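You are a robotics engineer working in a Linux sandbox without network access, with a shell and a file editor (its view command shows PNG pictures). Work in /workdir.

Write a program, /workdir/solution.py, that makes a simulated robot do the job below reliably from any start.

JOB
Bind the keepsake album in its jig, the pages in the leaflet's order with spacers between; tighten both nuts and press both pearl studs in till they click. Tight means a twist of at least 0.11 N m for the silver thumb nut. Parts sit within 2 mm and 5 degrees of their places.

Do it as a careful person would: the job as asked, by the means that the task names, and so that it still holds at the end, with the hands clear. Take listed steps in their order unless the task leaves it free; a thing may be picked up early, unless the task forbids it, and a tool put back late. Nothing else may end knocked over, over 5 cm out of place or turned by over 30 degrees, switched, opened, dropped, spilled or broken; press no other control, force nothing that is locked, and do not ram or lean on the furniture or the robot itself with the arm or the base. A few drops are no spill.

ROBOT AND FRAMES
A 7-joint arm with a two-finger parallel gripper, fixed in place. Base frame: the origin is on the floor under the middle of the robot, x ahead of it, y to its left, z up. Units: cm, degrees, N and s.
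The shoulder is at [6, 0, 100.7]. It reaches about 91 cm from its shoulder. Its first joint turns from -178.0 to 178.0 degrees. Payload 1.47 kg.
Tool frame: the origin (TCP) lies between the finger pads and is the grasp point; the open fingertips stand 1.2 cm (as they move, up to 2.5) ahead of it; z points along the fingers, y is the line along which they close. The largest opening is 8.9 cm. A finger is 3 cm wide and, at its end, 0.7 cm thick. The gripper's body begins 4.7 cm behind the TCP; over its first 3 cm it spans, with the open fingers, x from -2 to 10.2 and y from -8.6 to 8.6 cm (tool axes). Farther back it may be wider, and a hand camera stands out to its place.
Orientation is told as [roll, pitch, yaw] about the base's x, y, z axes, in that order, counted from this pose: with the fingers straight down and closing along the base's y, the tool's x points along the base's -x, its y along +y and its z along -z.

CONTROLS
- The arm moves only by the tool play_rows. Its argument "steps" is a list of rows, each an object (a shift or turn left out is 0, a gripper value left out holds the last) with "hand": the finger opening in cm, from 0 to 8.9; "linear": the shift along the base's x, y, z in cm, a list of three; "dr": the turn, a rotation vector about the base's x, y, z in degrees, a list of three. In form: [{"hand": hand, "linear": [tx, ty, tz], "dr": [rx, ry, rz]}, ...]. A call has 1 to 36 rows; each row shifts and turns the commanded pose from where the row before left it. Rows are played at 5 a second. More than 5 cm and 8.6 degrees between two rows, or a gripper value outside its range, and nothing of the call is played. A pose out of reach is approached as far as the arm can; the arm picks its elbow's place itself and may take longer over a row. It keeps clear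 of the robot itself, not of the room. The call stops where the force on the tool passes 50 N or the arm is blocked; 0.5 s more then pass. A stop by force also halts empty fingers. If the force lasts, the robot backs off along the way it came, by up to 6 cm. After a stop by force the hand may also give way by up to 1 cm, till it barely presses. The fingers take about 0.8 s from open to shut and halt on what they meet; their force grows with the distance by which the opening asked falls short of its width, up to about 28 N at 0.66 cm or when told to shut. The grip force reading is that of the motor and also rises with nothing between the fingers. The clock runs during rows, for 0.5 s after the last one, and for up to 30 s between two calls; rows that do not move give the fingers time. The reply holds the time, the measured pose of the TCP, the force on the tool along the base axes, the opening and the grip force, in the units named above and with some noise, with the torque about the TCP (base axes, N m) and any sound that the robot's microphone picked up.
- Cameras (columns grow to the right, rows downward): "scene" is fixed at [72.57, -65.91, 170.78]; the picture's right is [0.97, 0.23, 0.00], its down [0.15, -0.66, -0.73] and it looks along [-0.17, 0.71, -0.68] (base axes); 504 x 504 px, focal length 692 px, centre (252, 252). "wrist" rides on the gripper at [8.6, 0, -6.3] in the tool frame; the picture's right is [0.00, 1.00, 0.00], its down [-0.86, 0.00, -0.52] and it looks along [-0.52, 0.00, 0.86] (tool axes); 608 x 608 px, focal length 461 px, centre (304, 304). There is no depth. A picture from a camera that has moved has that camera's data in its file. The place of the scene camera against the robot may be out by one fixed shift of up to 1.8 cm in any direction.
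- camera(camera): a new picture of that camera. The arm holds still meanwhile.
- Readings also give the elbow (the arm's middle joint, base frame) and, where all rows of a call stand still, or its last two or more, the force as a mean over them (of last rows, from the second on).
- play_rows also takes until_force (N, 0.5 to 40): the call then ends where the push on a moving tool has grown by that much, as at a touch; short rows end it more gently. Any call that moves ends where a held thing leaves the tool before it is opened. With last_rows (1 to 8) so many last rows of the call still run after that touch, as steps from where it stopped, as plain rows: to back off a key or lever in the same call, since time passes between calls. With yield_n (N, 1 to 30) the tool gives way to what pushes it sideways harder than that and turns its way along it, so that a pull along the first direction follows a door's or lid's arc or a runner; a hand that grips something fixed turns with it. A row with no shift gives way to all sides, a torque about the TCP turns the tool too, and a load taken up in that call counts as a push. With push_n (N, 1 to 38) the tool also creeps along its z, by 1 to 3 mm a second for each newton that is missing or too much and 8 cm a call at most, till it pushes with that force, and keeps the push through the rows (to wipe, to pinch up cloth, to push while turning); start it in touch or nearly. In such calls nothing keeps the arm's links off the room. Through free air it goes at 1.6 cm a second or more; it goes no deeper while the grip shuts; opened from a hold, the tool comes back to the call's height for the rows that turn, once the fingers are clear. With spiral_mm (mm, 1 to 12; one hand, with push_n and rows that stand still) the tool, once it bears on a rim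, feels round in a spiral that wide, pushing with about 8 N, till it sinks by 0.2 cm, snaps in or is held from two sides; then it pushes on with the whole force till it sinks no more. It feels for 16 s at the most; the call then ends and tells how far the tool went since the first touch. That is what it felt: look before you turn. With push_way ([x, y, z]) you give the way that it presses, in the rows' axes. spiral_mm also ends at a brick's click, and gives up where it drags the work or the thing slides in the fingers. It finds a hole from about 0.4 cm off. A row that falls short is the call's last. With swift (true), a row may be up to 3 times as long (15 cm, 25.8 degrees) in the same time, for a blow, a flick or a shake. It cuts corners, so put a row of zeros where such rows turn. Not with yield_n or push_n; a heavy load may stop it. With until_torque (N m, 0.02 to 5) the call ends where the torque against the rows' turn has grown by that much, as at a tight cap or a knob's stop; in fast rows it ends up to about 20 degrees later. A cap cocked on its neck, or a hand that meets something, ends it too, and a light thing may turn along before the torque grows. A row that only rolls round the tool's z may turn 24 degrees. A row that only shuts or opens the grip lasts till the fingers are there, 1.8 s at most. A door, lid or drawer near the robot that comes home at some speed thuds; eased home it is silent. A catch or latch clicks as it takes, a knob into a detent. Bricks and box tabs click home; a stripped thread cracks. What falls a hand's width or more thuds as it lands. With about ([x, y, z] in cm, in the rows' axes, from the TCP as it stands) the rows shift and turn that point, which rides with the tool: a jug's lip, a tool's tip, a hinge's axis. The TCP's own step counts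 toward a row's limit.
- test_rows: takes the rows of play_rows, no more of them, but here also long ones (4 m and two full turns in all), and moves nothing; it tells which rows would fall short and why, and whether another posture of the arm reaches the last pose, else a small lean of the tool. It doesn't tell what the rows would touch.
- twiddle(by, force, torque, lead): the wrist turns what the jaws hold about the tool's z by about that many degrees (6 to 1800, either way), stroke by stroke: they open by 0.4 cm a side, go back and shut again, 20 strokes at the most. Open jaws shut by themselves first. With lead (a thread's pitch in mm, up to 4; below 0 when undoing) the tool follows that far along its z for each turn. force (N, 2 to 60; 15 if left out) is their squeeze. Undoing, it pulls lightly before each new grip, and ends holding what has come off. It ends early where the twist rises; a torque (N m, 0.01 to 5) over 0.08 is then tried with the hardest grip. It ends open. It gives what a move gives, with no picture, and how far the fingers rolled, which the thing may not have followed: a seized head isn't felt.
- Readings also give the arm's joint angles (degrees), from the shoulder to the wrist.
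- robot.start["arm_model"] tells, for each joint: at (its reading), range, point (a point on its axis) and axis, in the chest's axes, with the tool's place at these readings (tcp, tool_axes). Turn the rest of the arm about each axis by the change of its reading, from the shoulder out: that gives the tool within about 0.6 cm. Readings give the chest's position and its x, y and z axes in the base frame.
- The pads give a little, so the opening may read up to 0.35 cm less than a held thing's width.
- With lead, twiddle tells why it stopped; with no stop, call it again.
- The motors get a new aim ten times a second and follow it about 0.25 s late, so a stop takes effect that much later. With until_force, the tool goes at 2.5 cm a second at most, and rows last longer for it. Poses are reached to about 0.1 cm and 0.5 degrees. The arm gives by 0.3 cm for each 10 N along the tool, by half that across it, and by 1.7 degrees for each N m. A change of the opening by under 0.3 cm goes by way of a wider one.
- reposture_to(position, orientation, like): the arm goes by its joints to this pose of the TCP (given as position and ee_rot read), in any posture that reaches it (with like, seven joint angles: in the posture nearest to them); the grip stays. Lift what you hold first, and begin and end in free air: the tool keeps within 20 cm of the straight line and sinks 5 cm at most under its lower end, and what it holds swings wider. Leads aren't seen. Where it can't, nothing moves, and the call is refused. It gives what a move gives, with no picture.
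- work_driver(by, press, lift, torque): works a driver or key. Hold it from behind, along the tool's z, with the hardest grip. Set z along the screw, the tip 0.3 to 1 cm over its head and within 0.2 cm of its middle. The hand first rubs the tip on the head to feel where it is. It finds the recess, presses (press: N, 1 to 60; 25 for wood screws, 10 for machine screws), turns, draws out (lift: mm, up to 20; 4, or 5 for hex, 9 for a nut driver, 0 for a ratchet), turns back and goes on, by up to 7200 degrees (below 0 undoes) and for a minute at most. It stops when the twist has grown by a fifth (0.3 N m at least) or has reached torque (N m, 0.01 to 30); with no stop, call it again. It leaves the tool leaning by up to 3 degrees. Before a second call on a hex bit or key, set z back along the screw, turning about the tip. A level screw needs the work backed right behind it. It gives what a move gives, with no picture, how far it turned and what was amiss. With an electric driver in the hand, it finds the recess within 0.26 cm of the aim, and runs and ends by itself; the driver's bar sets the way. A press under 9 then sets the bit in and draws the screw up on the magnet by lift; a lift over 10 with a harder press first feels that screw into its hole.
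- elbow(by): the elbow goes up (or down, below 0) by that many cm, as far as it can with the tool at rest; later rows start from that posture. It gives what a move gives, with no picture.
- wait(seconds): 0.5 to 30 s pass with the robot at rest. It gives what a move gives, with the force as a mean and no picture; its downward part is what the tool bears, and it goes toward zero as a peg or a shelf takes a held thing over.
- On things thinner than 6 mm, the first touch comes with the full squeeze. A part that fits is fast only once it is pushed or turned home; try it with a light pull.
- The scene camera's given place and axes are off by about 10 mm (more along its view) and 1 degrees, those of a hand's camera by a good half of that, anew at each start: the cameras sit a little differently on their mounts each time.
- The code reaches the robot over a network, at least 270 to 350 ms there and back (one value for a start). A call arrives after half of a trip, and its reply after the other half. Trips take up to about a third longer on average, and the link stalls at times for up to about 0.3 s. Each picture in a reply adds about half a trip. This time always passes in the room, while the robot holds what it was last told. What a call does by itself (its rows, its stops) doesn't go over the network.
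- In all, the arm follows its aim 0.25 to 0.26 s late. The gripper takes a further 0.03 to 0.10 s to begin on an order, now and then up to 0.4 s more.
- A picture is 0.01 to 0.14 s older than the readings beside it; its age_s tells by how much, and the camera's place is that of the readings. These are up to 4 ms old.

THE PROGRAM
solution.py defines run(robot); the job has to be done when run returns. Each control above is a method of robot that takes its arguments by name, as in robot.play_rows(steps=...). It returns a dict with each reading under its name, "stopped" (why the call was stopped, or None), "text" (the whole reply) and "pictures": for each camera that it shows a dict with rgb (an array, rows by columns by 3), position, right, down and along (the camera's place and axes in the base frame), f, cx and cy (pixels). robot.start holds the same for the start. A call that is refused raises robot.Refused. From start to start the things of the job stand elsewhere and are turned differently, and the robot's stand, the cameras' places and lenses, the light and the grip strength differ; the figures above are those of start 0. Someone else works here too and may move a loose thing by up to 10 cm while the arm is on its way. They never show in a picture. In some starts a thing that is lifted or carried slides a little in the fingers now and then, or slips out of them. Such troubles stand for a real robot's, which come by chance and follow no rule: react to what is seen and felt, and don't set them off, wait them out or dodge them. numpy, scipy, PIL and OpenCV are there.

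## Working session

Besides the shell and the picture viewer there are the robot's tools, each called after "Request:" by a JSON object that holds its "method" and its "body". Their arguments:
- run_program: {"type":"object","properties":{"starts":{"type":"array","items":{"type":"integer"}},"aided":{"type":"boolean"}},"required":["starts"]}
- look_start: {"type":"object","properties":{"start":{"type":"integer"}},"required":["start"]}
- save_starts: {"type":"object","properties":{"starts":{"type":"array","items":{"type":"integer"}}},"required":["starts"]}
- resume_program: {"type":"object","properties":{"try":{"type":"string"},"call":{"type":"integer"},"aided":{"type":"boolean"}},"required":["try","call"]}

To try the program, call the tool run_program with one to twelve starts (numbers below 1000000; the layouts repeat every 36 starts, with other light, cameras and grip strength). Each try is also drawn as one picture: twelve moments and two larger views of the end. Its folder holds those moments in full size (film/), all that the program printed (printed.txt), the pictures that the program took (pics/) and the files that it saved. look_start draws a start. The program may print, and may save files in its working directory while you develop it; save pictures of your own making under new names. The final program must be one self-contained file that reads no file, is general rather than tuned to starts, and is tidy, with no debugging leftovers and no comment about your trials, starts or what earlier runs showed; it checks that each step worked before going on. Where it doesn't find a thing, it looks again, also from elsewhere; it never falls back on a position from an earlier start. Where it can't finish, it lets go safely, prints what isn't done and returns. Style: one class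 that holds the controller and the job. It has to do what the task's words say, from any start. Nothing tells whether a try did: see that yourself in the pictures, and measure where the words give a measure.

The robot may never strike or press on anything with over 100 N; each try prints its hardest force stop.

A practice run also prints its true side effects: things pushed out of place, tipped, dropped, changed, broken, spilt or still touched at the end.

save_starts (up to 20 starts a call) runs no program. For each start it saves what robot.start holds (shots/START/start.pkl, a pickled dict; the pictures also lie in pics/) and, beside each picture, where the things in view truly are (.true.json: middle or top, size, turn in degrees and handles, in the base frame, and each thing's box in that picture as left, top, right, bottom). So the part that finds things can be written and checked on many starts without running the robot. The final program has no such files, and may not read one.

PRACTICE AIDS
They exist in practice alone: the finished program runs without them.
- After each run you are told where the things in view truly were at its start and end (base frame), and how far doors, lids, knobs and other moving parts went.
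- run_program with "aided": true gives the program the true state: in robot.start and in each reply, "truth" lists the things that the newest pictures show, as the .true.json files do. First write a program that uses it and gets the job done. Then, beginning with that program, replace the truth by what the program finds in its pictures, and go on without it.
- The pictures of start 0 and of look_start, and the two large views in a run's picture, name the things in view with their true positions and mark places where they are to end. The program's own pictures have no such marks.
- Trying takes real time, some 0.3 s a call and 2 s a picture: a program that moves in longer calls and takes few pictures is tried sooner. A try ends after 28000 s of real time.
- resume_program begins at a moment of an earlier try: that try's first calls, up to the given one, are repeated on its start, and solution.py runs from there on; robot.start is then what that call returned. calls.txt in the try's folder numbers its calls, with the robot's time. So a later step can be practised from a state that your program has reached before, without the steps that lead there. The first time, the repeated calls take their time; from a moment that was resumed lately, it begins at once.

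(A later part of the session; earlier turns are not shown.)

Request:
{"method": "run_program", "body": {"starts": [1,2,3,4,18,25,26,28,30,35,10,8], "aided": true}}

```text
start 1: the program ran to its end; ended at 1546 s after 581 calls; force stops 0; side effects: none; picture: runs/035_start1/film.png
truly, at the start (base frame, cm): spacer strip middle [35.2, 29.8, 75.8], turned -42.0 degrees; pink page middle [74.7, 1.4, 75.9], turned -45.0 degrees; spacer strip middle [37.9, 32.7, 75.8], turned -42.0 degrees; yellow page middle [70.8, 16.7, 75.9], turned -45.0 degrees; spacer strip middle [40.6, 35.7, 75.8], turned -42.0 degrees; green page middle [69.0, -4.5, 75.9], turned -45.0 degrees; spacer strip middle [43.3, 38.6, 75.8], turned -42.0 degrees; blue page middle [65.1, 10.9, 75.9], turned -45.0 degrees; spacer strip middle [46.0, 41.5, 75.8], turned -42.0 degrees; purple page middle [59.3, 5.1, 75.9], turned -45.0 degrees; spacer strip middle [48.7, 44.5, 75.8], turned -42.0 degrees; front cover middle [86.8, 6.4, 75.6], turned 76.0 degrees; silver thumb nut middle [45.6, 24.6, 74.5], turned -88.0 degrees; pearl stud middle [51.1, 17.5, 74.8], turned 71.0 degrees; silver thumb nut middle [57.2, 16.0, 74.5], turned -13.0 degrees; back cover middle [55.9, 28.7, 77.2], turned -45.0 degrees
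truly, at the end (base frame, cm): pink page middle [55.8, 28.7, 75.7], turned -45.0 degrees; spacer strip middle [57.1, 30.1, 75.8], turned -45.0 degrees; yellow page middle [55.8, 28.7, 76.3], turned -45.0 degrees; green page middle [55.8, 28.7, 76.9], turned -45.0 degrees; blue page middle [55.8, 28.8, 77.6], turned -45.0 degrees; purple page middle [55.8, 28.7, 78.2], turned -45.0 degrees; front cover middle [55.8, 28.8, 78.7], turned -45.0 degrees; silver thumb nut middle [54.6, 32.6, 79.4], turned 104.0 degrees; pearl stud middle [52.4, 30.9, 79.4], turned 41.0 degrees; silver thumb nut middle [59.7, 27.5, 79.4], turned -176.0 degrees; pearl stud middle [57.9, 25.4, 79.4], turned -90.0 degrees; back cover middle [55.8, 28.7, 77.2], turned -45.0 degrees; spacer rest middle [39.7, 39.2, 74.8], turned -42.0 degrees; album leaflet middle [72.1, 40.7, 87.3], turned -45.0 degrees
The album is bound.
t 1546.0

start 2: the program ran to its end; ended at 1141 s after 454 calls; force stops 0; side effects: none; picture: runs/035_start2/film.png
truly, at the start (base frame, cm): spacer strip middle [34.5, 22.8, 75.8], turned -44.0 degrees; pink page middle [74.5, -4.2, 75.9], turned -47.0 degrees; spacer strip middle [37.2, 25.7, 75.8], turned -44.0 degrees; yellow page middle [71.2, 11.4, 75.9], turned -47.0 degrees; spacer strip middle [40.0, 28.6, 75.8], turned -44.0 degrees; green page middle [66.5, -10.1, 75.9], turned 170.0 degrees; spacer strip middle [42.8, 31.5, 75.8], turned -44.0 degrees; blue page middle [65.2, 5.8, 75.9], turned -47.0 degrees; spacer strip middle [45.5, 34.4, 75.8], turned -44.0 degrees; purple page middle [58.9, -1.8, 75.5], turned 28.0 degrees; spacer strip middle [48.3, 37.3, 75.8], turned -44.0 degrees; front cover middle [89.7, -2.2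, 74.6], turned 108.0 degrees; silver thumb nut middle [35.6, 46.5, 74.5], turned -20.0 degrees; pearl stud middle [60.2, 28.5, 74.8], turned -163.0 degrees; silver thumb nut middle [42.7, 50.3, 74.5], turned -178.0 degrees; pearl stud middle [24.6, 32.3, 74.8], turned -30.0 degrees
truly, at the end (base frame, cm): spacer strip middle [57.1, 23.0, 75.2], turned -45.0 degrees; pink page middle [55.8, 21.6, 75.7], turned -45.0 degrees; yellow page middle [55.7, 21.7, 76.3], turned -45.0 degrees; green page middle [55.7, 21.7, 76.9], turned -45.0 degrees; blue page middle [55.7, 21.7, 77.6], turned -45.0 degrees; spacer strip middle [57.1, 23.0, 77.7], turned -45.0 degrees; purple page middle [51.9, 18.7, 76.1], turned -41.0 degrees; spacer strip middle [48.3, 37.3, 75.8], turned -44.0 degrees; front cover middle [89.7, -2.2, 74.6], turned 108.0 degrees; silver thumb nut middle [35.6, 46.5, 74.5], turned -20.0 degrees; pearl stud middle [60.2, 28.5, 74.8], turned -163.0 degrees; silver thumb nut middle [42.7, 50.3, 74.5], turned -178.0 degrees; pearl stud middle [24.6, 32.3, 74.8], turned -30.0 degrees; spacer rest middle [39.2, 32.2, 74.8], turned -44.0 degrees; back cover middle [55.8, 21.7, 77.2], turned -45.0 degrees; album leaflet middle [72.1, 33.7, 87.3], turned -45.0 degrees
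Stopped, since a purple page could not be picked up. Not done: stacking the album, tightening the nuts, pressing in the studs.
t 1141.2

start 3: the program ran to its end; ended at 531 s after 187 calls; force stops 0; side effects: none; picture: runs/035_start3/film.png
truly, at the start (base frame, cm): spacer strip middle [30.8, 34.0, 75.8], turned -45.0 degrees; pink page middle [74.2, 3.9, 75.9], turned -41.0 degrees; spacer strip middle [33.6, 36.8, 75.8], turned -45.0 degrees; yellow page middle [69.2, 19.0, 75.9], turned -41.0 degrees; spacer strip middle [36.4, 39.7, 75.8], turned -45.0 degrees; green page middle [68.8, -2.3, 75.9], turned -41.0 degrees; spacer strip middle [39.2, 42.5, 75.8], turned -45.0 degrees; blue page middle [63.8, 12.7, 75.9], turned -41.0 degrees; spacer strip middle [42.1, 45.3, 75.8], turned -45.0 degrees; purple page middle [58.5, 6.5, 75.9], turned -41.0 degrees; spacer strip middle [44.9, 48.2, 75.8], turned -45.0 degrees; front cover middle [85.1, 17.2, 74.2], turned 126.0 degrees; silver thumb nut middle [38.9, 25.9, 74.5], turned 150.0 degrees; pearl stud middle [55.5, 39.6, 74.8], turned 160.0 degrees; silver thumb nut middle [26.4, 49.8, 74.5], turned 89.0 degrees; pearl stud middle [45.2, 56.5, 74.8], turned -162.0 degrees
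truly, at the end (base frame, cm): spacer strip middle [53.6, 33.6, 75.2], turned -45.0 degrees; pink page middle [74.2, 3.9, 75.9], turned -41.0 degrees; spacer strip middle [33.6, 36.8, 75.8], turned -45.0 degrees; yellow page middle [69.2, 19.0, 75.9], turned -41.0 degrees; spacer strip middle [36.4, 39.7, 75.8], turned -45.0 degrees; green page middle [68.8, -2.3, 75.9], turned -41.0 degrees; spacer strip middle [39.2, 42.5, 75.8], turned -45.0 degrees; blue page middle [63.8, 12.7, 75.9], turned -41.0 degrees; spacer strip middle [42.1, 45.3, 75.8], turned -45.0 degrees; purple page middle [58.5, 6.5, 75.9], turned -41.0 degrees; spacer strip middle [44.9, 48.2, 75.8], turned -45.0 degrees; front cover middle [85.1, 17.2, 74.2], turned 126.0 degrees; silver thumb nut middle [38.9, 25.9, 74.5], turned 150.0 degrees; pearl stud middle [55.5, 39.6, 74.8], turned 160.0 degrees; silver thumb nut middle [26.4, 49.8, 74.5], turned 89.0 degrees; pearl stud middle [45.2, 56.5, 74.8], turned -162.0 degrees
Stopped, since a pink page could not be picked up. Not done: stacking the album, tightening the nuts, pressing in the studs.
t 530.5

start 4: the program ran to its end; ended at 1519 s after 569 calls; force stops 0; side effects: none; picture: runs/035_start4/film.png
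truly, at the start (base frame, cm): spacer strip middle [30.8, 41.1, 75.8], turned -45.0 degrees; pink page middle [70.7, 14.4, 75.9], turned -44.0 degrees; spacer strip middle [33.6, 43.9, 75.8], turned -45.0 degrees; yellow page middle [66.5, 29.7, 75.9], turned -44.0 degrees; spacer strip middle [36.4, 46.7, 75.8], turned -45.0 degrees; green page middle [65.0, 8.4, 75.9], turned -44.0 degrees; spacer strip middle [39.2, 49.6, 75.8], turned -45.0 degrees; blue page middle [60.8, 23.8, 75.9], turned -44.0 degrees; spacer strip middle [42.1, 52.4, 75.8], turned -45.0 degrees; purple page middle [50.9, 19.9, 75.9], turned 97.0 degrees; spacer strip middle [44.9, 55.2, 75.8], turned -45.0 degrees; front cover middle [83.8, 20.1, 75.2], turned 71.0 degrees; silver thumb nut middle [41.1, 32.2, 74.5], turned -111.0 degrees; pearl stud middle [53.5, 48.3, 74.8], turned -122.0 degrees; silver thumb nut middle [23.5, 52.4, 74.5], turned -13.0 degrees; pearl stud middle [24.1, 41.2, 74.8], turned 91.0 degrees
truly, at the end (base frame, cm): pink page middle [52.2, 39.3, 75.7], turned -45.0 degrees; yellow page middle [52.3, 39.3, 76.3], turned -45.0 degrees; green page middle [52.3, 39.3, 76.9], turned -45.0 degrees; blue page middle [52.3, 39.3, 77.6], turned -45.0 degrees; purple page middle [52.3, 39.3, 78.2], turned -45.0 degrees; front cover middle [52.3, 39.3, 78.7], turned -46.0 degrees; silver thumb nut middle [51.1, 43.2, 79.4], turned 159.0 degrees; pearl stud middle [54.4, 35.9, 79.4], turned -48.0 degrees; silver thumb nut middle [56.2, 38.1, 79.4], turned -54.0 degrees; pearl stud middle [48.9, 41.5, 79.4], turned 89.0 degrees; back cover middle [52.3, 39.3, 77.2], turned -45.0 degrees; page rest middle [65.7, 19.1, 74.8], turned -44.0 degrees; spacer rest middle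 [35.6, 50.4, 74.8], turned -45.0 degrees
The album is bound.
t 1519.1

start 18: the program ran to its end; ended at 686 s after 288 calls; force stops 0; side effects: none; picture: runs/035_start18/film.png
truly, at the start (base frame, cm): spacer strip middle [35.6, 34.9, 75.8], turned -40.0 degrees; pink page middle [74.1, 11.3, 75.9], turned -49.0 degrees; spacer strip middle [38.2, 38.0, 75.8], turned -40.0 degrees; yellow page middle [71.3, 26.9, 75.9], turned -49.0 degrees; spacer strip middle [40.8, 41.0, 75.8], turned -40.0 degrees; green page middle [67.9, 5.9, 75.9], turned -49.0 degrees; spacer strip middle [43.3, 44.1, 75.8], turned -40.0 degrees; blue page middle [65.1, 21.5, 75.9], turned -49.0 degrees; spacer strip middle [45.9, 47.2, 75.8], turned -40.0 degrees; purple page middle [59.0, 16.1, 75.9], turned -49.0 degrees; spacer strip middle [48.5, 50.2, 75.8], turned -40.0 degrees; front cover middle [85.0, 14.2, 75.8], turned 108.0 degrees; silver thumb nut middle [23.4, 44.6, 74.5], turned -28.0 degrees; pearl stud middle [49.2, 28.8, 74.8], turned 36.0 degrees; silver thumb nut middle [30.4, 51.6, 74.5], turned 158.0 degrees; pearl stud middle [26.6, 49.6, 74.8], turned 40.0 degrees
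truly, at the end (base frame, cm): pink page middle [55.7, 35.8, 75.7], turned -45.0 degrees; spacer strip middle [57.1, 37.2, 75.8], turned -45.0 degrees; yellow page middle [78.6, -3.0, 74.3], turned -37.0 degrees; spacer strip middle [40.8, 41.0, 75.8], turned -40.0 degrees; green page middle [67.9, 5.9, 75.9], turned -49.0 degrees; spacer strip middle [43.3, 44.1, 75.8], turned -40.0 degrees; blue page middle [65.1, 21.5, 75.9], turned -49.0 degrees; spacer strip middle [45.9, 47.2, 75.8], turned -40.0 degrees; purple page middle [59.0, 16.1, 75.9], turned -49.0 degrees; spacer strip middle [48.5, 50.2, 75.8], turned -40.0 degrees; front cover middle [85.0, 14.2, 75.8], turned 108.0 degrees; silver thumb nut middle [23.4, 44.6, 74.5], turned -28.0 degrees; pearl stud middle [49.2, 28.8, 74.8], turned 36.0 degrees; silver thumb nut middle [30.4, 51.6, 74.5], turned 158.0 degrees; pearl stud middle [26.6, 49.6, 74.8], turned 40.0 degrees; back cover middle [55.8, 35.8, 77.2], turned -45.0 degrees
Stopped, since a yellow page could not be picked up. Not done: stacking the album, tightening the nuts, pressing in the studs.
t 685.5

start 25: the program ran to its end; ended at 1527 s after 621 calls; force stops 0; side effects: none; picture: runs/035_start25/film.png
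truly, at the start (base frame, cm): spacer strip middle [34.0, 23.9, 75.8], turned -46.0 degrees; pink page middle [75.2, -2.8, 75.9], turned -37.0 degrees; spacer strip middle [36.8, 26.7, 75.8], turned -46.0 degrees; yellow page middle [69.3, 11.9, 75.9], turned -37.0 degrees; spacer strip middle [39.7, 29.5, 75.8], turned -46.0 degrees; green page middle [70.2, -9.4, 75.9], turned -37.0 degrees; spacer strip middle [42.6, 32.2, 75.8], turned -46.0 degrees; blue page middle [64.3, 5.4, 75.9], turned -37.0 degrees; spacer strip middle [45.5, 35.0, 75.8], turned -46.0 degrees; purple page middle [59.4, -1.1, 75.9], turned -37.0 degrees; spacer strip middle [48.4, 37.8, 75.8], turned -46.0 degrees; front cover middle [87.2, 4.0, 75.3], turned -101.0 degrees; silver thumb nut middle [45.1, 9.1, 74.5], turned -7.0 degrees; pearl stud middle [41.3, 16.1, 74.8], turned -73.0 degrees; silver thumb nut middle [21.3, 29.5, 74.5], turned 125.0 degrees; pearl stud middle [52.0, 11.4, 74.8], turned -103.0 degrees
truly, at the end (base frame, cm): spacer strip middle [57.2, 23.0, 75.2], turned -45.0 degrees; pink page middle [55.9, 21.7, 75.7], turned -45.0 degrees; yellow page middle [55.9, 21.7, 76.3], turned -45.0 degrees; spacer strip middle [57.3, 23.0, 76.4], turned -45.0 degrees; green page middle [55.9, 21.7, 77.0], turned -45.0 degrees; spacer strip middle [57.2, 23.0, 77.1], turned -45.0 degrees; blue page middle [55.9, 21.7, 77.6], turned -45.0 degrees; purple page middle [55.9, 21.7, 78.2], turned -45.0 degrees; spacer strip middle [57.2, 23.0, 78.3], turned -45.0 degrees; front cover middle [55.9, 21.7, 78.7], turned -45.0 degrees; silver thumb nut middle [54.7, 25.6, 79.5], turned 79.0 degrees; pearl stud middle [52.5, 23.8, 79.3], turned -105.0 degrees; silver thumb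 nut middle [59.8, 20.5, 79.5], turned 72.0 degrees; pearl stud middle [58.0, 18.3, 79.3], turned -133.0 degrees; spacer rest middle [39.0, 33.1, 74.8], turned -46.0 degrees; back cover middle [55.9, 21.7, 77.2], turned -45.0 degrees
The album is bound.
t 1527.2

start 26: the program ran to its end; ended at 1678 s after 603 calls; force stops 0; side effects: none; picture: runs/035_start26/film.png
truly, at the start (base frame, cm): spacer strip middle [35.1, 15.2, 75.8], turned -42.0 degrees; pink page middle [73.7, -11.6, 75.9], turned -49.0 degrees; spacer strip middle [37.8, 18.1, 75.8], turned -42.0 degrees; yellow page middle [71.1, 4.1, 75.9], turned -49.0 degrees; spacer strip middle [40.4, 21.1, 75.8], turned -42.0 degrees; green page middle [67.5, -16.9, 75.9], turned -49.0 degrees; spacer strip middle [43.1, 24.1, 75.8], turned -42.0 degrees; blue page middle [63.5, -0.2, 75.9], turned 149.0 degrees; spacer strip middle [45.8, 27.0, 75.8], turned -42.0 degrees; purple page middle [56.1, -6.3, 75.7], turned 129.0 degrees; spacer strip middle [48.5, 30.0, 75.8], turned -42.0 degrees; front cover middle [86.2, -2.9, 74.2], turned -58.0 degrees; silver thumb nut middle [61.1, 18.2, 74.5], turned 95.0 degrees; pearl stud middle [54.0, 45.4, 74.8], turned 4.0 degrees; silver thumb nut middle [34.7, 30.1, 75.3], turned 65.0 degrees; pearl stud middle [46.7, 39.6, 74.8], turned 145.0 degrees
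truly, at the end (base frame, cm): pink page middle [55.9, 14.5, 75.7], turned -44.0 degrees; spacer strip middle [57.2, 15.8, 75.8], turned -45.0 degrees; yellow page middle [55.9, 14.5, 76.3], turned -45.0 degrees; spacer strip middle [57.2, 15.8, 76.4], turned -45.0 degrees; green page middle [55.9, 14.5, 76.9], turned -45.0 degrees; spacer strip middle [57.2, 15.9, 77.0], turned -45.0 degrees; blue page middle [55.9, 14.5, 77.6], turned -45.0 degrees; purple page middle [55.9, 14.6, 78.2], turned -45.0 degrees; spacer strip middle [57.2, 15.9, 78.2], turned -45.0 degrees; front cover middle [55.9, 14.6, 78.7], turned -45.0 degrees; silver thumb nut middle [59.8, 13.3, 79.4], turned 145.0 degrees; pearl stud middle [58.0, 11.2, 79.4], turned -28.0 degrees; silver thumb nut middle [54.7, 18.4, 79.4], turned -29.0 degrees; pearl stud middle [52.5, 16.8, 79.4], turned 57.0 degrees; spacer rest middle [39.5, 24.7, 74.8], turned -42.0 degrees; back cover middle [55.9, 14.5, 77.2], turned -45.0 degrees
The album is bound.
t 1678.0

start 28: the program ran to its end; ended at 879 s after 402 calls; force stops 0; side effects: none; picture: runs/035_start28/film.png
truly, at the start (base frame, cm): spacer strip middle [33.8, 24.8, 75.8], turned -46.0 degrees; pink page middle [75.0, -6.2, 75.9], turned -47.0 degrees; spacer strip middle [36.7, 27.6, 75.8], turned -46.0 degrees; yellow page middle [71.7, 9.3, 75.9], turned -47.0 degrees; spacer strip middle [39.6, 30.4, 75.8], turned -46.0 degrees; green page middle [69.7, -13.1, 75.9], turned 147.0 degrees; spacer strip middle [42.5, 33.1, 75.8], turned -46.0 degrees; blue page middle [65.7, 3.7, 75.9], turned -47.0 degrees; spacer strip middle [45.4, 35.9, 75.8], turned -46.0 degrees; purple page middle [57.5, 1.0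, 75.9], turned 148.0 degrees; spacer strip middle [48.3, 38.7, 75.8], turned -46.0 degrees; front cover middle [89.3, 1.3, 74.2], turned -72.0 degrees; silver thumb nut middle [43.3, 20.0, 74.5], turned -3.0 degrees; pearl stud middle [50.2, 50.6, 74.8], turned 136.0 degrees; pearl stud middle [39.4, 17.3, 74.8], turned 69.0 degrees; spacer rest middle [38.9, 34.0, 74.8], turned -46.0 degrees
truly, at the end (base frame, cm): pink page middle [55.8, 21.6, 75.7], turned -45.0 degrees; spacer strip middle [57.1, 23.0, 75.8], turned -45.0 degrees; yellow page middle [55.8, 21.6, 76.3], turned -45.0 degrees; green page middle [55.8, 21.6, 76.9], turned -45.0 degrees; spacer strip middle [57.2, 23.0, 77.1], turned -45.0 degrees; blue page middle [55.8, 21.6, 77.6], turned -45.0 degrees; spacer strip middle [57.2, 23.0, 77.7], turned -46.0 degrees; purple page middle [46.0, 14.3, 74.3], turned 45.0 degrees; spacer strip middle [48.3, 38.7, 75.8], turned -46.0 degrees; front cover middle [89.3, 1.3, 74.2], turned -72.0 degrees; silver thumb nut middle [43.3, 20.0, 74.5], turned -3.0 degrees; pearl stud middle [50.2, 50.6, 74.8], turned 136.0 degrees; pearl stud middle [39.4, 17.3, 74.8], turned 69.0 degrees; spacer rest middle [38.9, 34.0, 74.8], turned -46.0 degrees; back cover middle [55.9, 21.6, 77.2], turned -45.0 degrees; album leaflet middle [72.1, 33.7, 87.3], turned -45.0 degrees
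Stopped, since a purple page could not be picked up. Not done: stacking the album, tightening the nuts, pressing in the studs.
t 878.3

start 30: the program ran to its end; ended at 1613 s after 635 calls; force stops 0; side effects: none; picture: runs/035_start30/film.png
truly, at the start (base frame, cm): spacer strip middle [34.5, 24.2, 75.8], turned -44.0 degrees; pink page middle [77.2, -6.5, 75.9], turned -47.0 degrees; spacer strip middle [37.3, 27.0, 75.8], turned -44.0 degrees; yellow page middle [73.9, 9.1, 75.9], turned -47.0 degrees; spacer strip middle [40.1, 29.9, 75.8], turned -44.0 degrees; green page middle [71.2, -12.1, 75.9], turned -47.0 degrees; spacer strip middle [42.9, 32.7, 75.8], turned -44.0 degrees; blue page middle [67.9, 3.5, 75.9], turned -47.0 degrees; spacer strip middle [45.7, 35.6, 75.8], turned -44.0 degrees; purple page middle [57.8, -0.1, 75.9], turned -13.0 degrees; spacer strip middle [48.5, 38.4, 75.8], turned -44.0 degrees; front cover middle [91.3, -1.1, 75.0], turned 96.0 degrees; silver thumb nut middle [37.0, 48.1, 74.5], turned 27.0 degrees; pearl stud middle [27.1, 39.0, 74.8], turned 0.0 degrees; silver thumb nut middle [36.1, 40.2, 75.3], turned 14.0 degrees; pearl stud middle [63.2, 23.6, 74.8], turned 88.0 degrees
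truly, at the end (base frame, cm): spacer strip middle [57.2, 23.0, 75.2], turned -44.0 degrees; pink page middle [55.8, 21.6, 75.7], turned -45.0 degrees; spacer strip middle [57.2, 22.9, 75.8], turned -44.0 degrees; yellow page middle [55.9, 21.6, 76.3], turned -45.0 degrees; green page middle [55.8, 21.6, 76.9], turned -45.0 degrees; blue page middle [55.8, 21.6, 77.6], turned -45.0 degrees; spacer strip middle [57.2, 22.9, 77.6], turned -45.0 degrees; purple page middle [55.9, 21.6, 78.2], turned -45.0 degrees; spacer strip middle [57.1, 23.0, 78.2], turned -45.0 degrees; front cover middle [55.8, 21.7, 78.7], turned -45.0 degrees; silver thumb nut middle [59.8, 20.4, 79.4], turned -47.0 degrees; pearl stud middle [52.5, 23.8, 79.4], turned 30.0 degrees; silver thumb nut middle [54.6, 25.5, 79.4], turned -67.0 degrees; pearl stud middle [58.0, 18.3, 79.4], turned -47.0 degrees; spacer rest middle [39.2, 33.5, 74.8], turned -44.0 degrees; back cover middle [55.9, 21.6, 77.2], turned -45.0 degrees
The album is bound.
t 1612.7

start 35: the program ran to its end; ended at 910 s after 404 calls; force stops 0; side effects: none; picture: runs/035_start35/film.png
truly, at the start (base frame, cm): spacer strip middle [39.2, 24.5, 75.8], turned -37.0 degrees; pink page middle [77.4, -0.7, 75.9], turned -47.0 degrees; spacer strip middle [41.6, 27.7, 75.8], turned -37.0 degrees; yellow page middle [74.2, 14.9, 75.9], turned -47.0 degrees; spacer strip middle [44.1, 30.8, 75.8], turned -37.0 degrees; green page middle [68.3, -2.1, 75.9], turned 135.0 degrees; spacer strip middle [46.5, 34.0, 75.8], turned -37.0 degrees; blue page middle [68.2, 9.3, 75.9], turned -47.0 degrees; spacer strip middle [48.9, 37.2, 75.8], turned -37.0 degrees; purple page middle [58.2, 6.1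, 75.9], turned 165.0 degrees; spacer strip middle [51.4, 40.4, 75.8], turned -37.0 degrees; front cover middle [86.7, 6.0, 75.5], turned -80.0 degrees; silver thumb nut middle [47.7, 12.9, 74.5], turned -17.0 degrees; pearl stud middle [54.9, 52.5, 74.8], turned -77.0 degrees; silver thumb nut middle [49.8, 49.1, 74.5], turned 53.0 degrees; pearl stud middle [56.5, 55.7, 74.8], turned -140.0 degrees
truly, at the end (base frame, cm): spacer strip middle [60.8, 26.5, 75.2], turned -46.0 degrees; pink page middle [59.5, 25.1, 75.7], turned -45.0 degrees; yellow page middle [59.5, 25.2, 76.3], turned -46.0 degrees; green page middle [59.4, 25.2, 77.0], turned -46.0 degrees; spacer strip middle [60.8, 26.5, 77.1], turned -45.0 degrees; blue page middle [53.9, 19.7, 74.3], turned -42.0 degrees; spacer strip middle [48.9, 37.2, 75.8], turned -37.0 degrees; purple page middle [58.2, 6.1, 75.9], turned 165.0 degrees; spacer strip middle [51.4, 40.4, 75.8], turned -37.0 degrees; front cover middle [86.7, 6.0, 75.5], turned -80.0 degrees; silver thumb nut middle [47.7, 12.9, 74.5], turned -17.0 degrees; pearl stud middle [54.9, 52.5, 74.8], turned -77.0 degrees; silver thumb nut middle [49.8, 49.1, 74.5], turned 53.0 degrees; pearl stud middle [56.5, 55.7, 74.8], turned -140.0 degrees; spacer rest middle [42.8, 34.3, 74.8], turned -37.0 degrees; back cover middle [59.4, 25.2, 77.2], turned -45.0 degrees
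Stopped, since a blue page could not be picked up. Not done: stacking the album, tightening the nuts, pressing in the studs.
t 910.2

start 10: the program ran to its end; ended at 1494 s after 594 calls; force stops 0; side effects: none; picture: runs/035_start10/film.png
truly, at the start (base frame, cm): spacer strip middle [36.6, 25.6, 75.8], turned -50.0 degrees; pink page middle [80.7, -1.5, 75.9], turned -44.0 degrees; spacer strip middle [39.7, 28.2, 75.8], turned -50.0 degrees; yellow page middle [76.6, 13.9, 75.9], turned -44.0 degrees; spacer strip middle [42.7, 30.8, 75.8], turned -50.0 degrees; green page middle [75.7, -9.0, 75.9], turned 161.0 degrees; spacer strip middle [45.8, 33.4, 75.8], turned -50.0 degrees; blue page middle [70.9, 7.9, 75.9], turned -44.0 degrees; spacer strip middle [48.8, 36.0, 75.8], turned -50.0 degrees; purple page middle [64.9, -0.2, 75.5], turned -145.0 degrees; spacer strip middle [51.9, 38.6, 75.8], turned -50.0 degrees; front cover middle [91.6, 6.8, 75.2], turned -134.0 degrees; pearl stud middle [31.8, 42.0, 74.8], turned -161.0 degrees; silver thumb nut middle [27.2, 36.6, 74.5], turned -76.0 degrees; pearl stud middle [63.2, 31.5, 74.8], turned -148.0 degrees; spacer rest middle [42.2, 34.5, 74.8], turned -50.0 degrees
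truly, at the end (base frame, cm): spacer strip middle [60.8, 26.5, 75.2], turned 135.0 degrees; pink page middle [59.4, 25.1, 75.7], turned -45.0 degrees; spacer strip middle [60.8, 26.4, 75.8], turned 135.0 degrees; yellow page middle [59.5, 25.1, 76.3], turned -45.0 degrees; spacer strip middle [60.7, 26.5, 76.4], turned 135.0 degrees; green page middle [59.4, 25.1, 77.0], turned -45.0 degrees; spacer strip middle [60.7, 26.5, 77.0], turned 135.0 degrees; blue page middle [59.4, 25.2, 77.6], turned -45.0 degrees; spacer strip middle [60.7, 26.5, 77.6], turned 135.0 degrees; purple page middle [59.4, 25.2, 78.2], turned -45.0 degrees; front cover middle [59.4, 25.2, 78.7], turned -46.0 degrees; silver thumb nut middle [63.3, 23.9, 79.4], turned -42.0 degrees; pearl stud middle [56.0, 27.4, 79.4], turned -130.0 degrees; silver thumb nut middle [58.2, 29.1, 79.4], turned -124.0 degrees; pearl stud middle [61.5, 21.8, 79.4], turned 136.0 degrees; spacer rest middle [42.2, 34.5, 74.8], turned -50.0 degrees
The album is bound.
t 1494.1

start 8: the program ran to its end; ended at 1621 s after 575 calls; force stops 0; side effects: none; picture: runs/035_start8/film.png
truly, at the start (base frame, cm): spacer strip middle [23.7, 34.0, 75.8], turned -45.0 degrees; pink page middle [67.2, 4.1, 75.9], turned -47.0 degrees; spacer strip middle [26.5, 36.8, 75.8], turned -45.0 degrees; yellow page middle [64.0, 19.6, 75.9], turned -47.0 degrees; spacer strip middle [29.3, 39.7, 75.8], turned -45.0 degrees; green page middle [61.2, -1.5, 75.9], turned -47.0 degrees; spacer strip middle [32.2, 42.5, 75.8], turned -45.0 degrees; blue page middle [58.0, 14.0, 75.9], turned -47.0 degrees; spacer strip middle [35.0, 45.3, 75.8], turned -45.0 degrees; purple page middle [51.9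, 8.4, 75.9], turned -47.0 degrees; spacer strip middle [37.8, 48.2, 75.8], turned -45.0 degrees; front cover middle [82.9, 8.5, 75.1], turned -161.0 degrees; silver thumb nut middle [41.6, 17.9, 74.5], turned -82.0 degrees; pearl stud middle [16.7, 36.4, 74.8], turned 37.0 degrees; silver thumb nut middle [30.7, 53.0, 75.3], turned 88.0 degrees; back cover middle [45.2, 32.3, 77.2], turned -45.0 degrees
truly, at the end (base frame, cm): pink page middle [45.3, 32.2, 75.7], turned -45.0 degrees; yellow page middle [45.3, 32.2, 76.3], turned -45.0 degrees; green page middle [45.3, 32.2, 76.9], turned -45.0 degrees; blue page middle [45.2, 32.2, 77.6], turned -45.0 degrees; purple page middle [45.2, 32.2, 78.2], turned -45.0 degrees; front cover middle [45.3, 32.3, 78.7], turned -45.0 degrees; silver thumb nut middle [44.0, 36.1, 79.4], turned 120.0 degrees; pearl stud middle [41.9, 34.4, 79.4], turned 124.0 degrees; silver thumb nut middle [49.2, 31.0, 79.4], turned -55.0 degrees; pearl stud middle [47.4, 28.9, 79.4], turned 0.0 degrees; back cover middle [45.3, 32.2, 77.2], turned -45.0 degrees; album leaflet middle [61.5, 44.3, 87.3], turned -45.0 degrees; spacer rest middle [28.6, 43.3, 74.8], turned -45.0 degrees; page rest middle [62.6, 9.0, 74.8], turned -47.0 degrees
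The album is bound.
t 1620.3
```

```bash
cd /workdir; cat > st.sh <<'EOF'
#!/bin/bash
# st.sh RUN from-pattern count
grep -v -E "measure_grip: True|ease_to" runs/$1/steps.txt | grep -A${3:-20} -m1 -E "$2" | sed 's/  */ /g' | cut -c1-${4:-160}
EOF
chmod +x st.sh; echo == 3; ./st.sh 035_start3 "pink page" 8; echo == 18; ./st.sh 035_start18 "yellow page" 16; echo == 28;  ./st.sh 035_start28 ": .* purple page" 16
```

```text
== 3
134 v17 pick: None pink page [35.57 -4.5 1.92] yaw 4.2 tilt [0.4 0.8]
146 v18 examine: True pink page [35.51 -4.59 1.82] yaw 4.2 tilt [ 0.4 -0.1]
146 v18 pick: None pink page [35.51 -4.59 1.82] yaw 4.2 tilt [ 0.4 -0.1]
146 v18 swivel: False [35.51 -4.59 1.82] yaw 4.2 tilt [ 0.4 -0.1] lean 31 yaw -135
146 v18 hook: False [35.51 -4.59 1.82] yaw 4.2 tilt [ 0.4 -0.1] lean 31 yaw -135
156 v19 lose: pink page was [35.51 -4.59 1.82] now [[35.5, -4.5, 1.8]]
156 v19 pick: None pink page [35.53 -4.54 1.77] yaw 4.3 tilt [0.7 0.1]
169 v20 examine: True pink page [35.47 -4.6 1.81] yaw 4.2 tilt [ 0.4 -0. ]
169 v20 pick: None pink page [35.47 -4.6 1.81] yaw 4.2 tilt [ 0.4 -0. ]
== 18
228 v23 pick: None yellow page [16.8 5.1 -0.14] yaw 177.0 tilt [ 1.2 -3. ]
239 v24 examine: True yellow page [17.21 4.72 1.79] yaw -3.8 tilt [-0.1 -0.1]
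257 v25 grip_at: True yellow page [17.16 4.73 1.89] yaw -3.7 tilt [-0. -0.1] lean 0 yaw -49 d0.55 o5.2 [ 0.07 -0.13 1.79] pitch 0.2 roll -0.1
275 v26 put_down: [ 44.13 -14.01 7.3 ] lean 1 yaw -45
281 v27 examine: True yellow page [ 44.1 -14.04 0.2 ] yaw 0.0 tilt [-0.5 -0.1]
281 v27 pick: None yellow page [ 44.1 -14.04 0.2 ] yaw 0.0 tilt [-0.5 -0.1]
281 v27 pick: None yellow page [ 44.1 -14.04 0.2 ] yaw 0.0 tilt [-0.5 -0.1]
308 v27 swivel: True [ 44.1 -14.04 0.2 ] yaw 0.0 tilt [-0.5 -0.1] lean 38 yaw -164
313 v28 lose: yellow page was [ 44.1 -14.04 0.2 ] now [[44.1, -14.1, 0.1]]
313 v28 pick: None yellow page [ 44.1 -14.14 0.11] yaw 9.9 tilt [1. 0.]
325 v29 examine: True yellow page [ 44.12 -14.07 0.23] yaw 9.9 tilt [-0.4 0.3]
345 v30 grip_at: False yellow page [ 43.91 -14.15 1.5 ] yaw 9.9 tilt [-0.8 0.2] lean 0 yaw -215 d0.14 o5.89 [-0.12 0.13 2.43] pitch 0.1 roll -0.8
345 v30 pick: False yellow page [ 43.91 -14.15 1.5 ] yaw 9.9 tilt [-0.8 0.2]
350 v31 examine: True yellow page [ 44.04 -13.29 0.22] yaw 8.4 tilt [-0.3 0. ]
370 v32 grip_at: False yellow page [ 44.03 -13.27 1.5 ] yaw 8.3 tilt [-0.6 0.1] lean 0 yaw -217 d0.20 o5.86 [-0.05 0.08 2.39] pitch -0.1 roll -0.5
370 v32 pick: False yellow page [ 44.03 -13.27 1.5 ] yaw 8.3 tilt [-0.6 0.1]
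376 v33 examine: True yellow page [ 44.12 -13.24 0.23] yaw 7.9 tilt [-0.2 0. ]
== 28
498 v42 pick: None purple page [ 15.28 -13.86 0.19] yaw 13.2 tilt [7.8 7.8]
513 v43 examine: True purple page [ 15.76 -13.36 1.67] yaw -166.9 tilt [-1.8 -6.8]
533 v44 grip_at: True purple page [ 15.74 -13.34 1.76] yaw -167.0 tilt [-1.7 -6.9] lean 0 yaw -32 d0.20 o5.21 [0.14 0.04 2.23] pitch -6.7 roll -1.7
548 v45 put_down: [ 0.08 -11.94 7.53] lean 6 yaw -135
551 v46 examine: True purple page [ 0.02 -12.01 0.18] yaw 90.2 tilt [ 0.6 -0.2]
551 v46 pick: None purple page [ 0.02 -12.01 0.18] yaw 90.2 tilt [ 0.6 -0.2]
551 v46 pick: None purple page [ 0.02 -12.01 0.18] yaw 90.2 tilt [ 0.6 -0.2]
551 v46 swivel: False [ 0.02 -12.01 0.18] yaw 90.2 tilt [ 0.6 -0.2] lean 31 yaw -134
551 v46 hook: False [ 0.02 -12.01 0.18] yaw 90.2 tilt [ 0.6 -0.2] lean 31 yaw -134
563 v47 lose: purple page was [ 0.02 -12.01 0.18] now [[0.0, -12.0, 0.1]]
563 v47 pick: None purple page [ 0.01 -12.01 0.1 ] yaw 90.1 tilt [ 0.4 -0.6]
571 v48 examine: True purple page [ 0.01 -12.01 0.19] yaw 90.2 tilt [ 0.2 -0.2]
590 v49 grip_at: False purple page [ 0.12 -12.17 1.5 ] yaw 90.1 tilt [ 0. -0.3] lean 0 yaw -135 d0.20 o5.89 [-0.06 -0.06 2.41] pitch 0.2 roll -0.1
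590 v49 pick: False purple page [ 0.12 -12.17 1.5 ] yaw 90.1 tilt [ 0. -0.3]
593 v50 examine: True purple page [ -0.46 -11.93 0.18] yaw 89.7 tilt [-0.4 -0.2]
593 v50 pick: None purple page [ -0.46 -11.93 0.18] yaw 89.7 tilt [-0.4 -0.2]
593 v50 pick: None purple page [ -0.46 -11.93 0.18] yaw 89.7 tilt [-0.4 -0.2]
```

```bash
cd /workdir && echo == 35; ./st.sh 035_start35 ": .* blue page" 12; echo == 2;  ./st.sh 035_start2 ": .* purple page" 30
```

```text
== 35
405 v36 pick: None blue page [17.24 -5.09 0.6 ] yaw -2.3 tilt [-5.7 3.1]
420 v37 examine: True blue page [17.45 -5.01 1.84] yaw -2.4 tilt [-0. -0.2]
438 v38 grip_at: True blue page [17.39 -4.97 1.87] yaw -2.2 tilt [0.2 0. ] lean 0 yaw -47 d0.55 o5.22 [0.11 0.04 1.69] pitch -0.2 roll -0.1
451 v39 put_down: [ 0.02 -9.98 7.31] lean 0 yaw -45
456 v40 examine: True blue page [ 0.07 -10.05 0.26] yaw 0.4 tilt [-0.4 -0.1]
478 v41 grip_at: False blue page [ -0. -10.27 1.5 ] yaw 0.4 tilt [-1. -0.1] lean 0 yaw -224 d0.20 o5.89 [-0.07 0.19 2.31] pitch 0.2 roll -0.8
478 v41 pick: False blue page [ -0. -10.27 1.5 ] yaw 0.4 tilt [-1. -0.1]
483 v42 examine: True blue page [ 0.11 -9.32 0.24] yaw 0.9 tilt [ 0.3 -0.2]
500 v43 grip_at: False blue page [ 0.1 -9.28 0.27] yaw 0.9 tilt [-0.6 0.1] lean 0 yaw -224 d0.14 o6.39 [-0.07 0.19 2.31] pitch 0.2 roll -0.8
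500 v43 pick: False blue page [ 0.1 -9.28 0.27] yaw 0.9 tilt [-0.6 0.1]
508 v44 examine: True blue page [ 0.09 -9.31 0.29] yaw 0.9 tilt [ 0.3 -0.1]
531 v45 grip_at: False blue page [-0.01 -9.37 1.5 ] yaw 1.0 tilt [-0.6 -0.2] lean 0 yaw -224 d0.20 o5.88 [-0. 0.02 2.32] pitch -0.0 roll -0.6
531 v45 pick: False blue page [-0.01 -9.37 1.5 ] yaw 1.0 tilt [-0.6 -0.2]
== 2
493 v42 pick: None purple page [ 18.67 -14.27 1.21] yaw 72.9 tilt [-8.1 -1.6]
507 v43 examine: True purple page [ 18.77 -14.33 1.46] yaw 72.9 tilt [-7. -2.3]
523 v44 grip_at: True purple page [ 18.76 -14.34 1.53] yaw 72.9 tilt [-7.3 -2.7] lean 8 yaw -153 d0.28 o5.2 [-0.09 -0.14 2.14] pitch -7.2 roll -0.0
536 v45 put_down: [ 0.01 -11.72 7.42] lean 7 yaw -135
539 v46 examine: True purple page [ -0.03 -12.04 0.27] yaw 89.9 tilt [ 0.1 -0.3]
556 v47 grip_at: False purple page [ -0.24 -12.18 1.5 ] yaw 89.8 tilt [-0.3 -0.7] lean 1 yaw -135 d0.20 o5.89 [-0.22 -0.12 2.36] pitch -0.1 roll -0.6
556 v47 pick: False purple page [ -0.24 -12.18 1.5 ] yaw 89.8 tilt [-0.3 -0.7]
560 v48 examine: True purple page [ -0.52 -12.03 0.25] yaw 89.1 tilt [-0.2 -0.3]
577 v49 grip_at: False purple page [ -0.52 -12.17 1.5 ] yaw 89.0 tilt [-0.1 -0.8] lean 1 yaw -136 d0.20 o5.87 [-0.13 -0.05 2.34] pitch 0.0 roll -0.1
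577 v49 pick: False purple page [ -0.52 -12.17 1.5 ] yaw 89.0 tilt [-0.1 -0.8]
580 v50 examine: True purple page [ -0.62 -12.17 0.27] yaw 89.2 tilt [-0.5 -0.3]
597 v51 grip_at: False purple page [ -0.81 -12.43 1.5 ] yaw 89.1 tilt [-0. -0.7] lean 1 yaw -136 d0.20 o5.89 [-0.12 -0.11 2.38] pitch -0.0 roll -0.0
597 v51 pick: False purple page [ -0.81 -12.43 1.5 ] yaw 89.1 tilt [-0. -0.7]
600 v52 examine: True purple page [ -0.76 -12.27 0.29] yaw 89.9 tilt [-0.5 -0.1]
618 v53 grip_at: False purple page [ -0.92 -12.47 1.5 ] yaw 89.7 tilt [-0.3 -0.8] lean 1 yaw -135 d0.28 o5.9 [-0.17 -0.15 2.33] pitch -0.0 roll -0.3
618 v53 pick: False purple page [ -0.92 -12.47 1.5 ] yaw 89.7 tilt [-0.3 -0.8]
621 v54 examine: True purple page [ -0.98 -12.28 0.26] yaw 89.8 tilt [-0.1 -0.2]
641 v55 grip_at: False purple page [ -1.05 -12.47 1.5 ] yaw 89.6 tilt [-0.5 -0.8] lean 1 yaw -135 d0.20 o5.87 [-0.21 -0.1 2.35] pitch 0.0 roll -0.4
641 v55 pick: False purple page [ -1.05 -12.47 1.5 ] yaw 89.6 tilt [-0.5 -0.8]
644 v56 examine: True purple page [ -1.17 -12.31 0.28] yaw 89.4 tilt [-0. -0.1]
661 v57 grip_at: True purple page [ -1.14 -12.32 0.36] yaw 89.4 tilt [-0.2 -0.8] lean 1 yaw -136 d0.28 o5.21 [-0.03 -0.05 1.97] pitch -0.0 roll -0.2
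666 v57 follow: FAILED path 15 stopped in row 16: the held thing left the tool; the commanded pose is now the measured one [ -3. 24. 28. 112. -15. 48. 79.]
680 v59 on_posts: purple page False [1. 1. 1. 0.92 0.92]
691 v61 lose: purple page was [-0.39 -0.85 1.5 ] now []
691 v61 examine: False purple page [-0.39 -0.85 1.5 ] yaw 0.2 tilt [-0.1 0.1]
700 v62 pick: None purple page [-0.4 -4.63 1.48] yaw 3.6 tilt [46.4 -0.4]
723 v64 lose: purple page was [-0.4 -4.63 1.48] now []
723 v64 examine: False purple page [-0.4 -4.63 1.48] yaw 3.6 tilt [46.4 -0.4]
728 v65 pick: None purple page [-0.11 -4.64 0.73] yaw 3.5 tilt [45. 1.]
750 v67 lose: purple page was [-0.11 -4.64 0.73] now []
750 v67 examine: False purple page [-0.11 -4.64 0.73] yaw 3.5 tilt [45. 1.]
```

```bash
cd /workdir && grep -h -E "survey|note_rest" runs/035_start3/steps.txt | sed 's/  */ /g'; grep -B9 -m2 "grip_at: False" runs/035_start35/log.txt | sed 's/  */ /g' | cut -c1-150;  grep -B8 -m1 "grip_at: False" runs/035_start2/log.txt | sed 's/  */ /g' | cut -c1-150; grep -B8  "v57 grip_at" runs/035_start2/log.txt | sed 's/  */ /g' | cut -c1-150
```

```text
43 v10 note_rest: spacer rest [-19.53 -3.71 0.4 ] yaw -0.1 
68 v13 note_rest: page rest [28.79 -4.99 0.4 ] yaw 4.2 tilt
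77 v14 survey: spacer[-16.4 -1.7 2. ] spacer[-16.4 2.3 2.1] spacer[-16.4 -5.7 2. ] spacer[-16.4 6.3 2.1] spacer[-16.5 -9.7 2. ] spacer[-16.5 -13.7 2. ] pink[35.6 -4.5 1.9] nut[-30.7 -5.6 0.9] stud[-2.9 7.4 0.9] stud[-22.2 12.4 0.9] yellow[21.4 2.7 1.8] blue[22. -5.5 1.9] nut[ -5. -13.8 0.9] spacer[35.4 -2.6 2.1] front[33.9 12.6 0.4] green[ 36.2 -12.7 1.9] purple[ 22.6 -13.7 1.8] ['table', 'jig', 'posts', 'leaflet', 'spacer rest', 'page rest']
456 v40 examine: True blue page [ 0.07 -10.05 0.26] yaw 0.4 tilt [-0.4 -0.1]
463 play [ -0.05 -10.08 8.46] lag [-0.12 0.03 -0.13] [-0.3 0. -0.2] F [-0.1, 1.0, 0.6] o 6.41 [ 7 17 15 122 -7 42 71]
466 play [ -0.11 -10.09 4. ] lag [-0.14 0.05 -0.08] [-0.2 0.1 -0.1] F [-0.9, -0.1, -0.1] o 6.41 [ 8 22 14 122 -10 36 73]
468 play [ 0.06 -10.02 3.32] lag [-0.11 0.02 -0.08] [-0. -0. -0.4] F [0.0, 0.3, -0.1] o 6.41 [ 8 23 14 123 -9 35 73]
471 play [ -0.01 -10.05 2.26] lag [-0.15 0.03 -0.02] [-0.2 0. -0.1] F [-0.3, -0.3, -0.5] o 6.41 [ 8 25 13 122 -10 34 73]
473 play [ 0.09 -9.87 2.62] lag [-0.05 -0.15 -0.38] [0. 0. 0.] F [0.6, 0.0, 5.8] o 3.7 [ 8 24 13 122 -10 34 73]
474 play [ -0. -10.12 2.83] lag [-0.15 0.09 0.01] [-0.2 0. -0.1] F [-0.4, -0.1, 0.5] o 3.7 [ 8 24 13 123 -10 35 73]
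476 play [ 0.05 -10.07 5.26] lag [-0.09 0.05 -0.02] [-0.2 0. -0.1] F [-0.2, -0.4, 0.4] o 3.7 [ 8 21 14 122 -9 38 72]
478 play [ 0.06 -10.07 5.25] lag [-0.08 0.04 -0.01] [0. 0. 0.] F [-0.3, -0.5, -0.2] o 5.89 [ 8 21 14 122 -9 38 72]
478 v41 grip_at: False blue page [ -0. -10.27 1.5 ] yaw 0.4 tilt [-1. -0.1] lean 0 yaw -224 d0.20 o5.89 [-0.07 0.19 2.31] pitch 0.2 roll -0.8
478 v41 pick: False blue page [ -0. -10.27 1.5 ] yaw 0.4 tilt [-1. -0.1]
483 play [ -0.24 -16.26 13.57] lag [-0.15 -0.13 -0.07] [ 0. -0.1 -0.2] F [-0.3, 0.3, 0.8] o 8.88 [ -7 -9 26 150 62 19 -82]
483 v42 examine: True blue page [ 0.11 -9.32 0.24] yaw 0.9 tilt [ 0.3 -0.2]
490 play [ 0.06 -9.38 8.39] lag [-0.04 0.06 -0.07] [-0.3 0.1 -0.2] F [-0.3, -0.8, 0.3] o 6.39 [ 0 19 23 120 -11 43 74]
493 play [-0.01 -9.37 3.99] lag [-0.11 0.09 -0.06] [-0.1 0.1 -0.2] F [0.0, 0.5, -0.2] o 6.39 [ 1 24 21 121 -14 37 75]
495 play [ 0.17 -9.27 3.26] lag [-0.04 0.08 0.01] [-0.2 0.1 -0.4] F [-0.1, 0.2, -0.5] o 6.39 [ 1 25 20 120 -14 37 76]
498 play [ 0.11 -9.23 2.4 ] lag [-0.03 0.03 -0.06] [-0.2 0.2 -0.1] F [0.6, 0.5, 0.6] o 6.39 [ 2 27 20 120 -15 36 76]
499 play [ 0.15 -9.22 2.93] lag [0.01 0.02 0.01] [-0.2 0.2 -0.1] F [0.0, -0.7, -0.5] o 6.39 [ 2 26 20 120 -15 36 75]
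500 play [ 0.1 -9.23 5.46] lag [-0.04 0.03 -0.12] [-0.2 0.1 -0.1] F [0.6, -0.3, -0.2] o 6.39 [ 1 23 21 120 -13 39 74]
500 v43 grip_at: False blue page [ 0.1 -9.28 0.27] yaw 0.9 tilt [-0.6 0.1] lean 0 yaw -224 d0.14 o6.39 [-0.07 0.19 2.31] pitch 0.2 roll -0.8
543 play [ -0.18 -11.97 8.27] lag [ 0.08 -0.14 0.03] [-0.1 0.1 -0. ] F [-0.5, 0.2, -0.4] o 6.36 [ 18 6 0 136 0 38 -27]
546 play [ -0.12 -12.09 4.03] lag [-0. -0.12 -0.07] [ 0. -0.1 0.1] F [0.0, 0.5, 0.2] o 6.36 [ 17 12 0 138 0 30 -28]
548 play [ -0. -11.98 3.34] lag [ 0.1 -0.12 -0.04] [ 0. -0.3 0.1] F [-0.3, 0.9, -0.1] o 6.36 [ 17 13 0 137 0 28 -28]
550 play [ -0.03 -11.99 2.29] lag [ 0.19 -0.15 0.03] [0.1 0.1 0.2] F [0.4, 0.3, -0.4] o 6.36 [ 17 15 1 137 1 27 -28]
552 play [ 0.13 -11.87 2.71] lag [0. 0. 0.] [0. 0. 0.] F [-0.5, -1.2, 7.6] o 3.76 [ 17 15 0 137 1 28 -28]
553 play [ -0.11 -12.04 2.93] lag [-0.18 -0.23 0.38] [0. 0.1 0. ] F [-0.2, 0.6, 0.6] o 3.66 [ 17 14 1 137 1 28 -28]
555 play [ -0.11 -11.99 5.38] lag [-0.13 -0.23 0.33] [0. 0.1 0. ] F [0.0, -0.4, -0.5] o 3.66 [ 17 10 1 137 1 32 -28]
556 play [ -0.1 -11.98 5.37] lag [-0.12 -0.22 0.34] [0. 0. 0.] F [0.6, 0.0, -1.2] o 5.89 [ 17 10 1 137 1 32 -28]
556 v47 grip_at: False purple page [ -0.24 -12.18 1.5 ] yaw 89.8 tilt [-0.3 -0.7] lean 1 yaw -135 d0.20 o5.89 [-0.22 -0.12 2.36] pitch -0.1 roll -0.6
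648 play [ -1.31 -12.27 8.22] lag [ 0.04 -0.14 0.09] [ 0.1 0.2 -0.2] F [-0.4, -0.7, 0.5] o 6.36 [-26 8 45 137 -8 38 -19]
650 play [ -1.31 -12.27 8.23] lag [0. 0. 0.] [0. 0. 0.] F [-0.3, 0.2, 0.0] o 6.36 [-26 8 45 137 -8 38 -19]
653 play [ -1.07 -12.27 3.83] lag [0.08 0.07 0.08] [-0.1 0. 0.2] F [0.2, 0.6, 0.3] o 6.36 [-22 15 39 138 -19 31 -12]
654 play [ -1.17 -12.35 3.49] lag [ 0.08 0.03 -0.1 ] [-0.3 0. 0.4] F [0.2, -0.3, 0.4] o 6.36 [-22 16 39 138 -20 30 -12]
657 play [ -1.12 -12.34 2.21] lag [ 0.08 0.05 -0. ] [-0.2 0.1 0.2] F [0.1, 0.0, 0.5] o 6.36 [-20 18 37 138 -22 28 -10]
658 play [ -1.09 -12.32 2.33] lag [ 0.11 0.08 -0.12] [0. 0. 0.] F [0.8, -0.6, 2.7] o 5.21 [-20 18 37 138 -22 28 -10]
660 play [ -1.18 -12.33 2.87] lag [ 0.1 -0.01 -0.06] [-0.2 0.1 0.2] F [0.3, 0.4, 0.3] o 5.21 [-21 17 38 138 -21 29 -10]
661 play [ -1.14 -12.4 5.23] lag [ 0.03 0.03 -0.02] [-0.2 0.1 0.2] F [0.3, 0.1, -0.5] o 5.21 [-24 13 41 138 -15 32 -15]
661 v57 grip_at: True purple page [ -1.14 -12.32 0.36] yaw 89.4 tilt [-0.2 -0.8] lean 1 yaw -136 d0.28 o5.21 [-0.03 -0.05 1.97] pitch -0.0 roll -0.2
```

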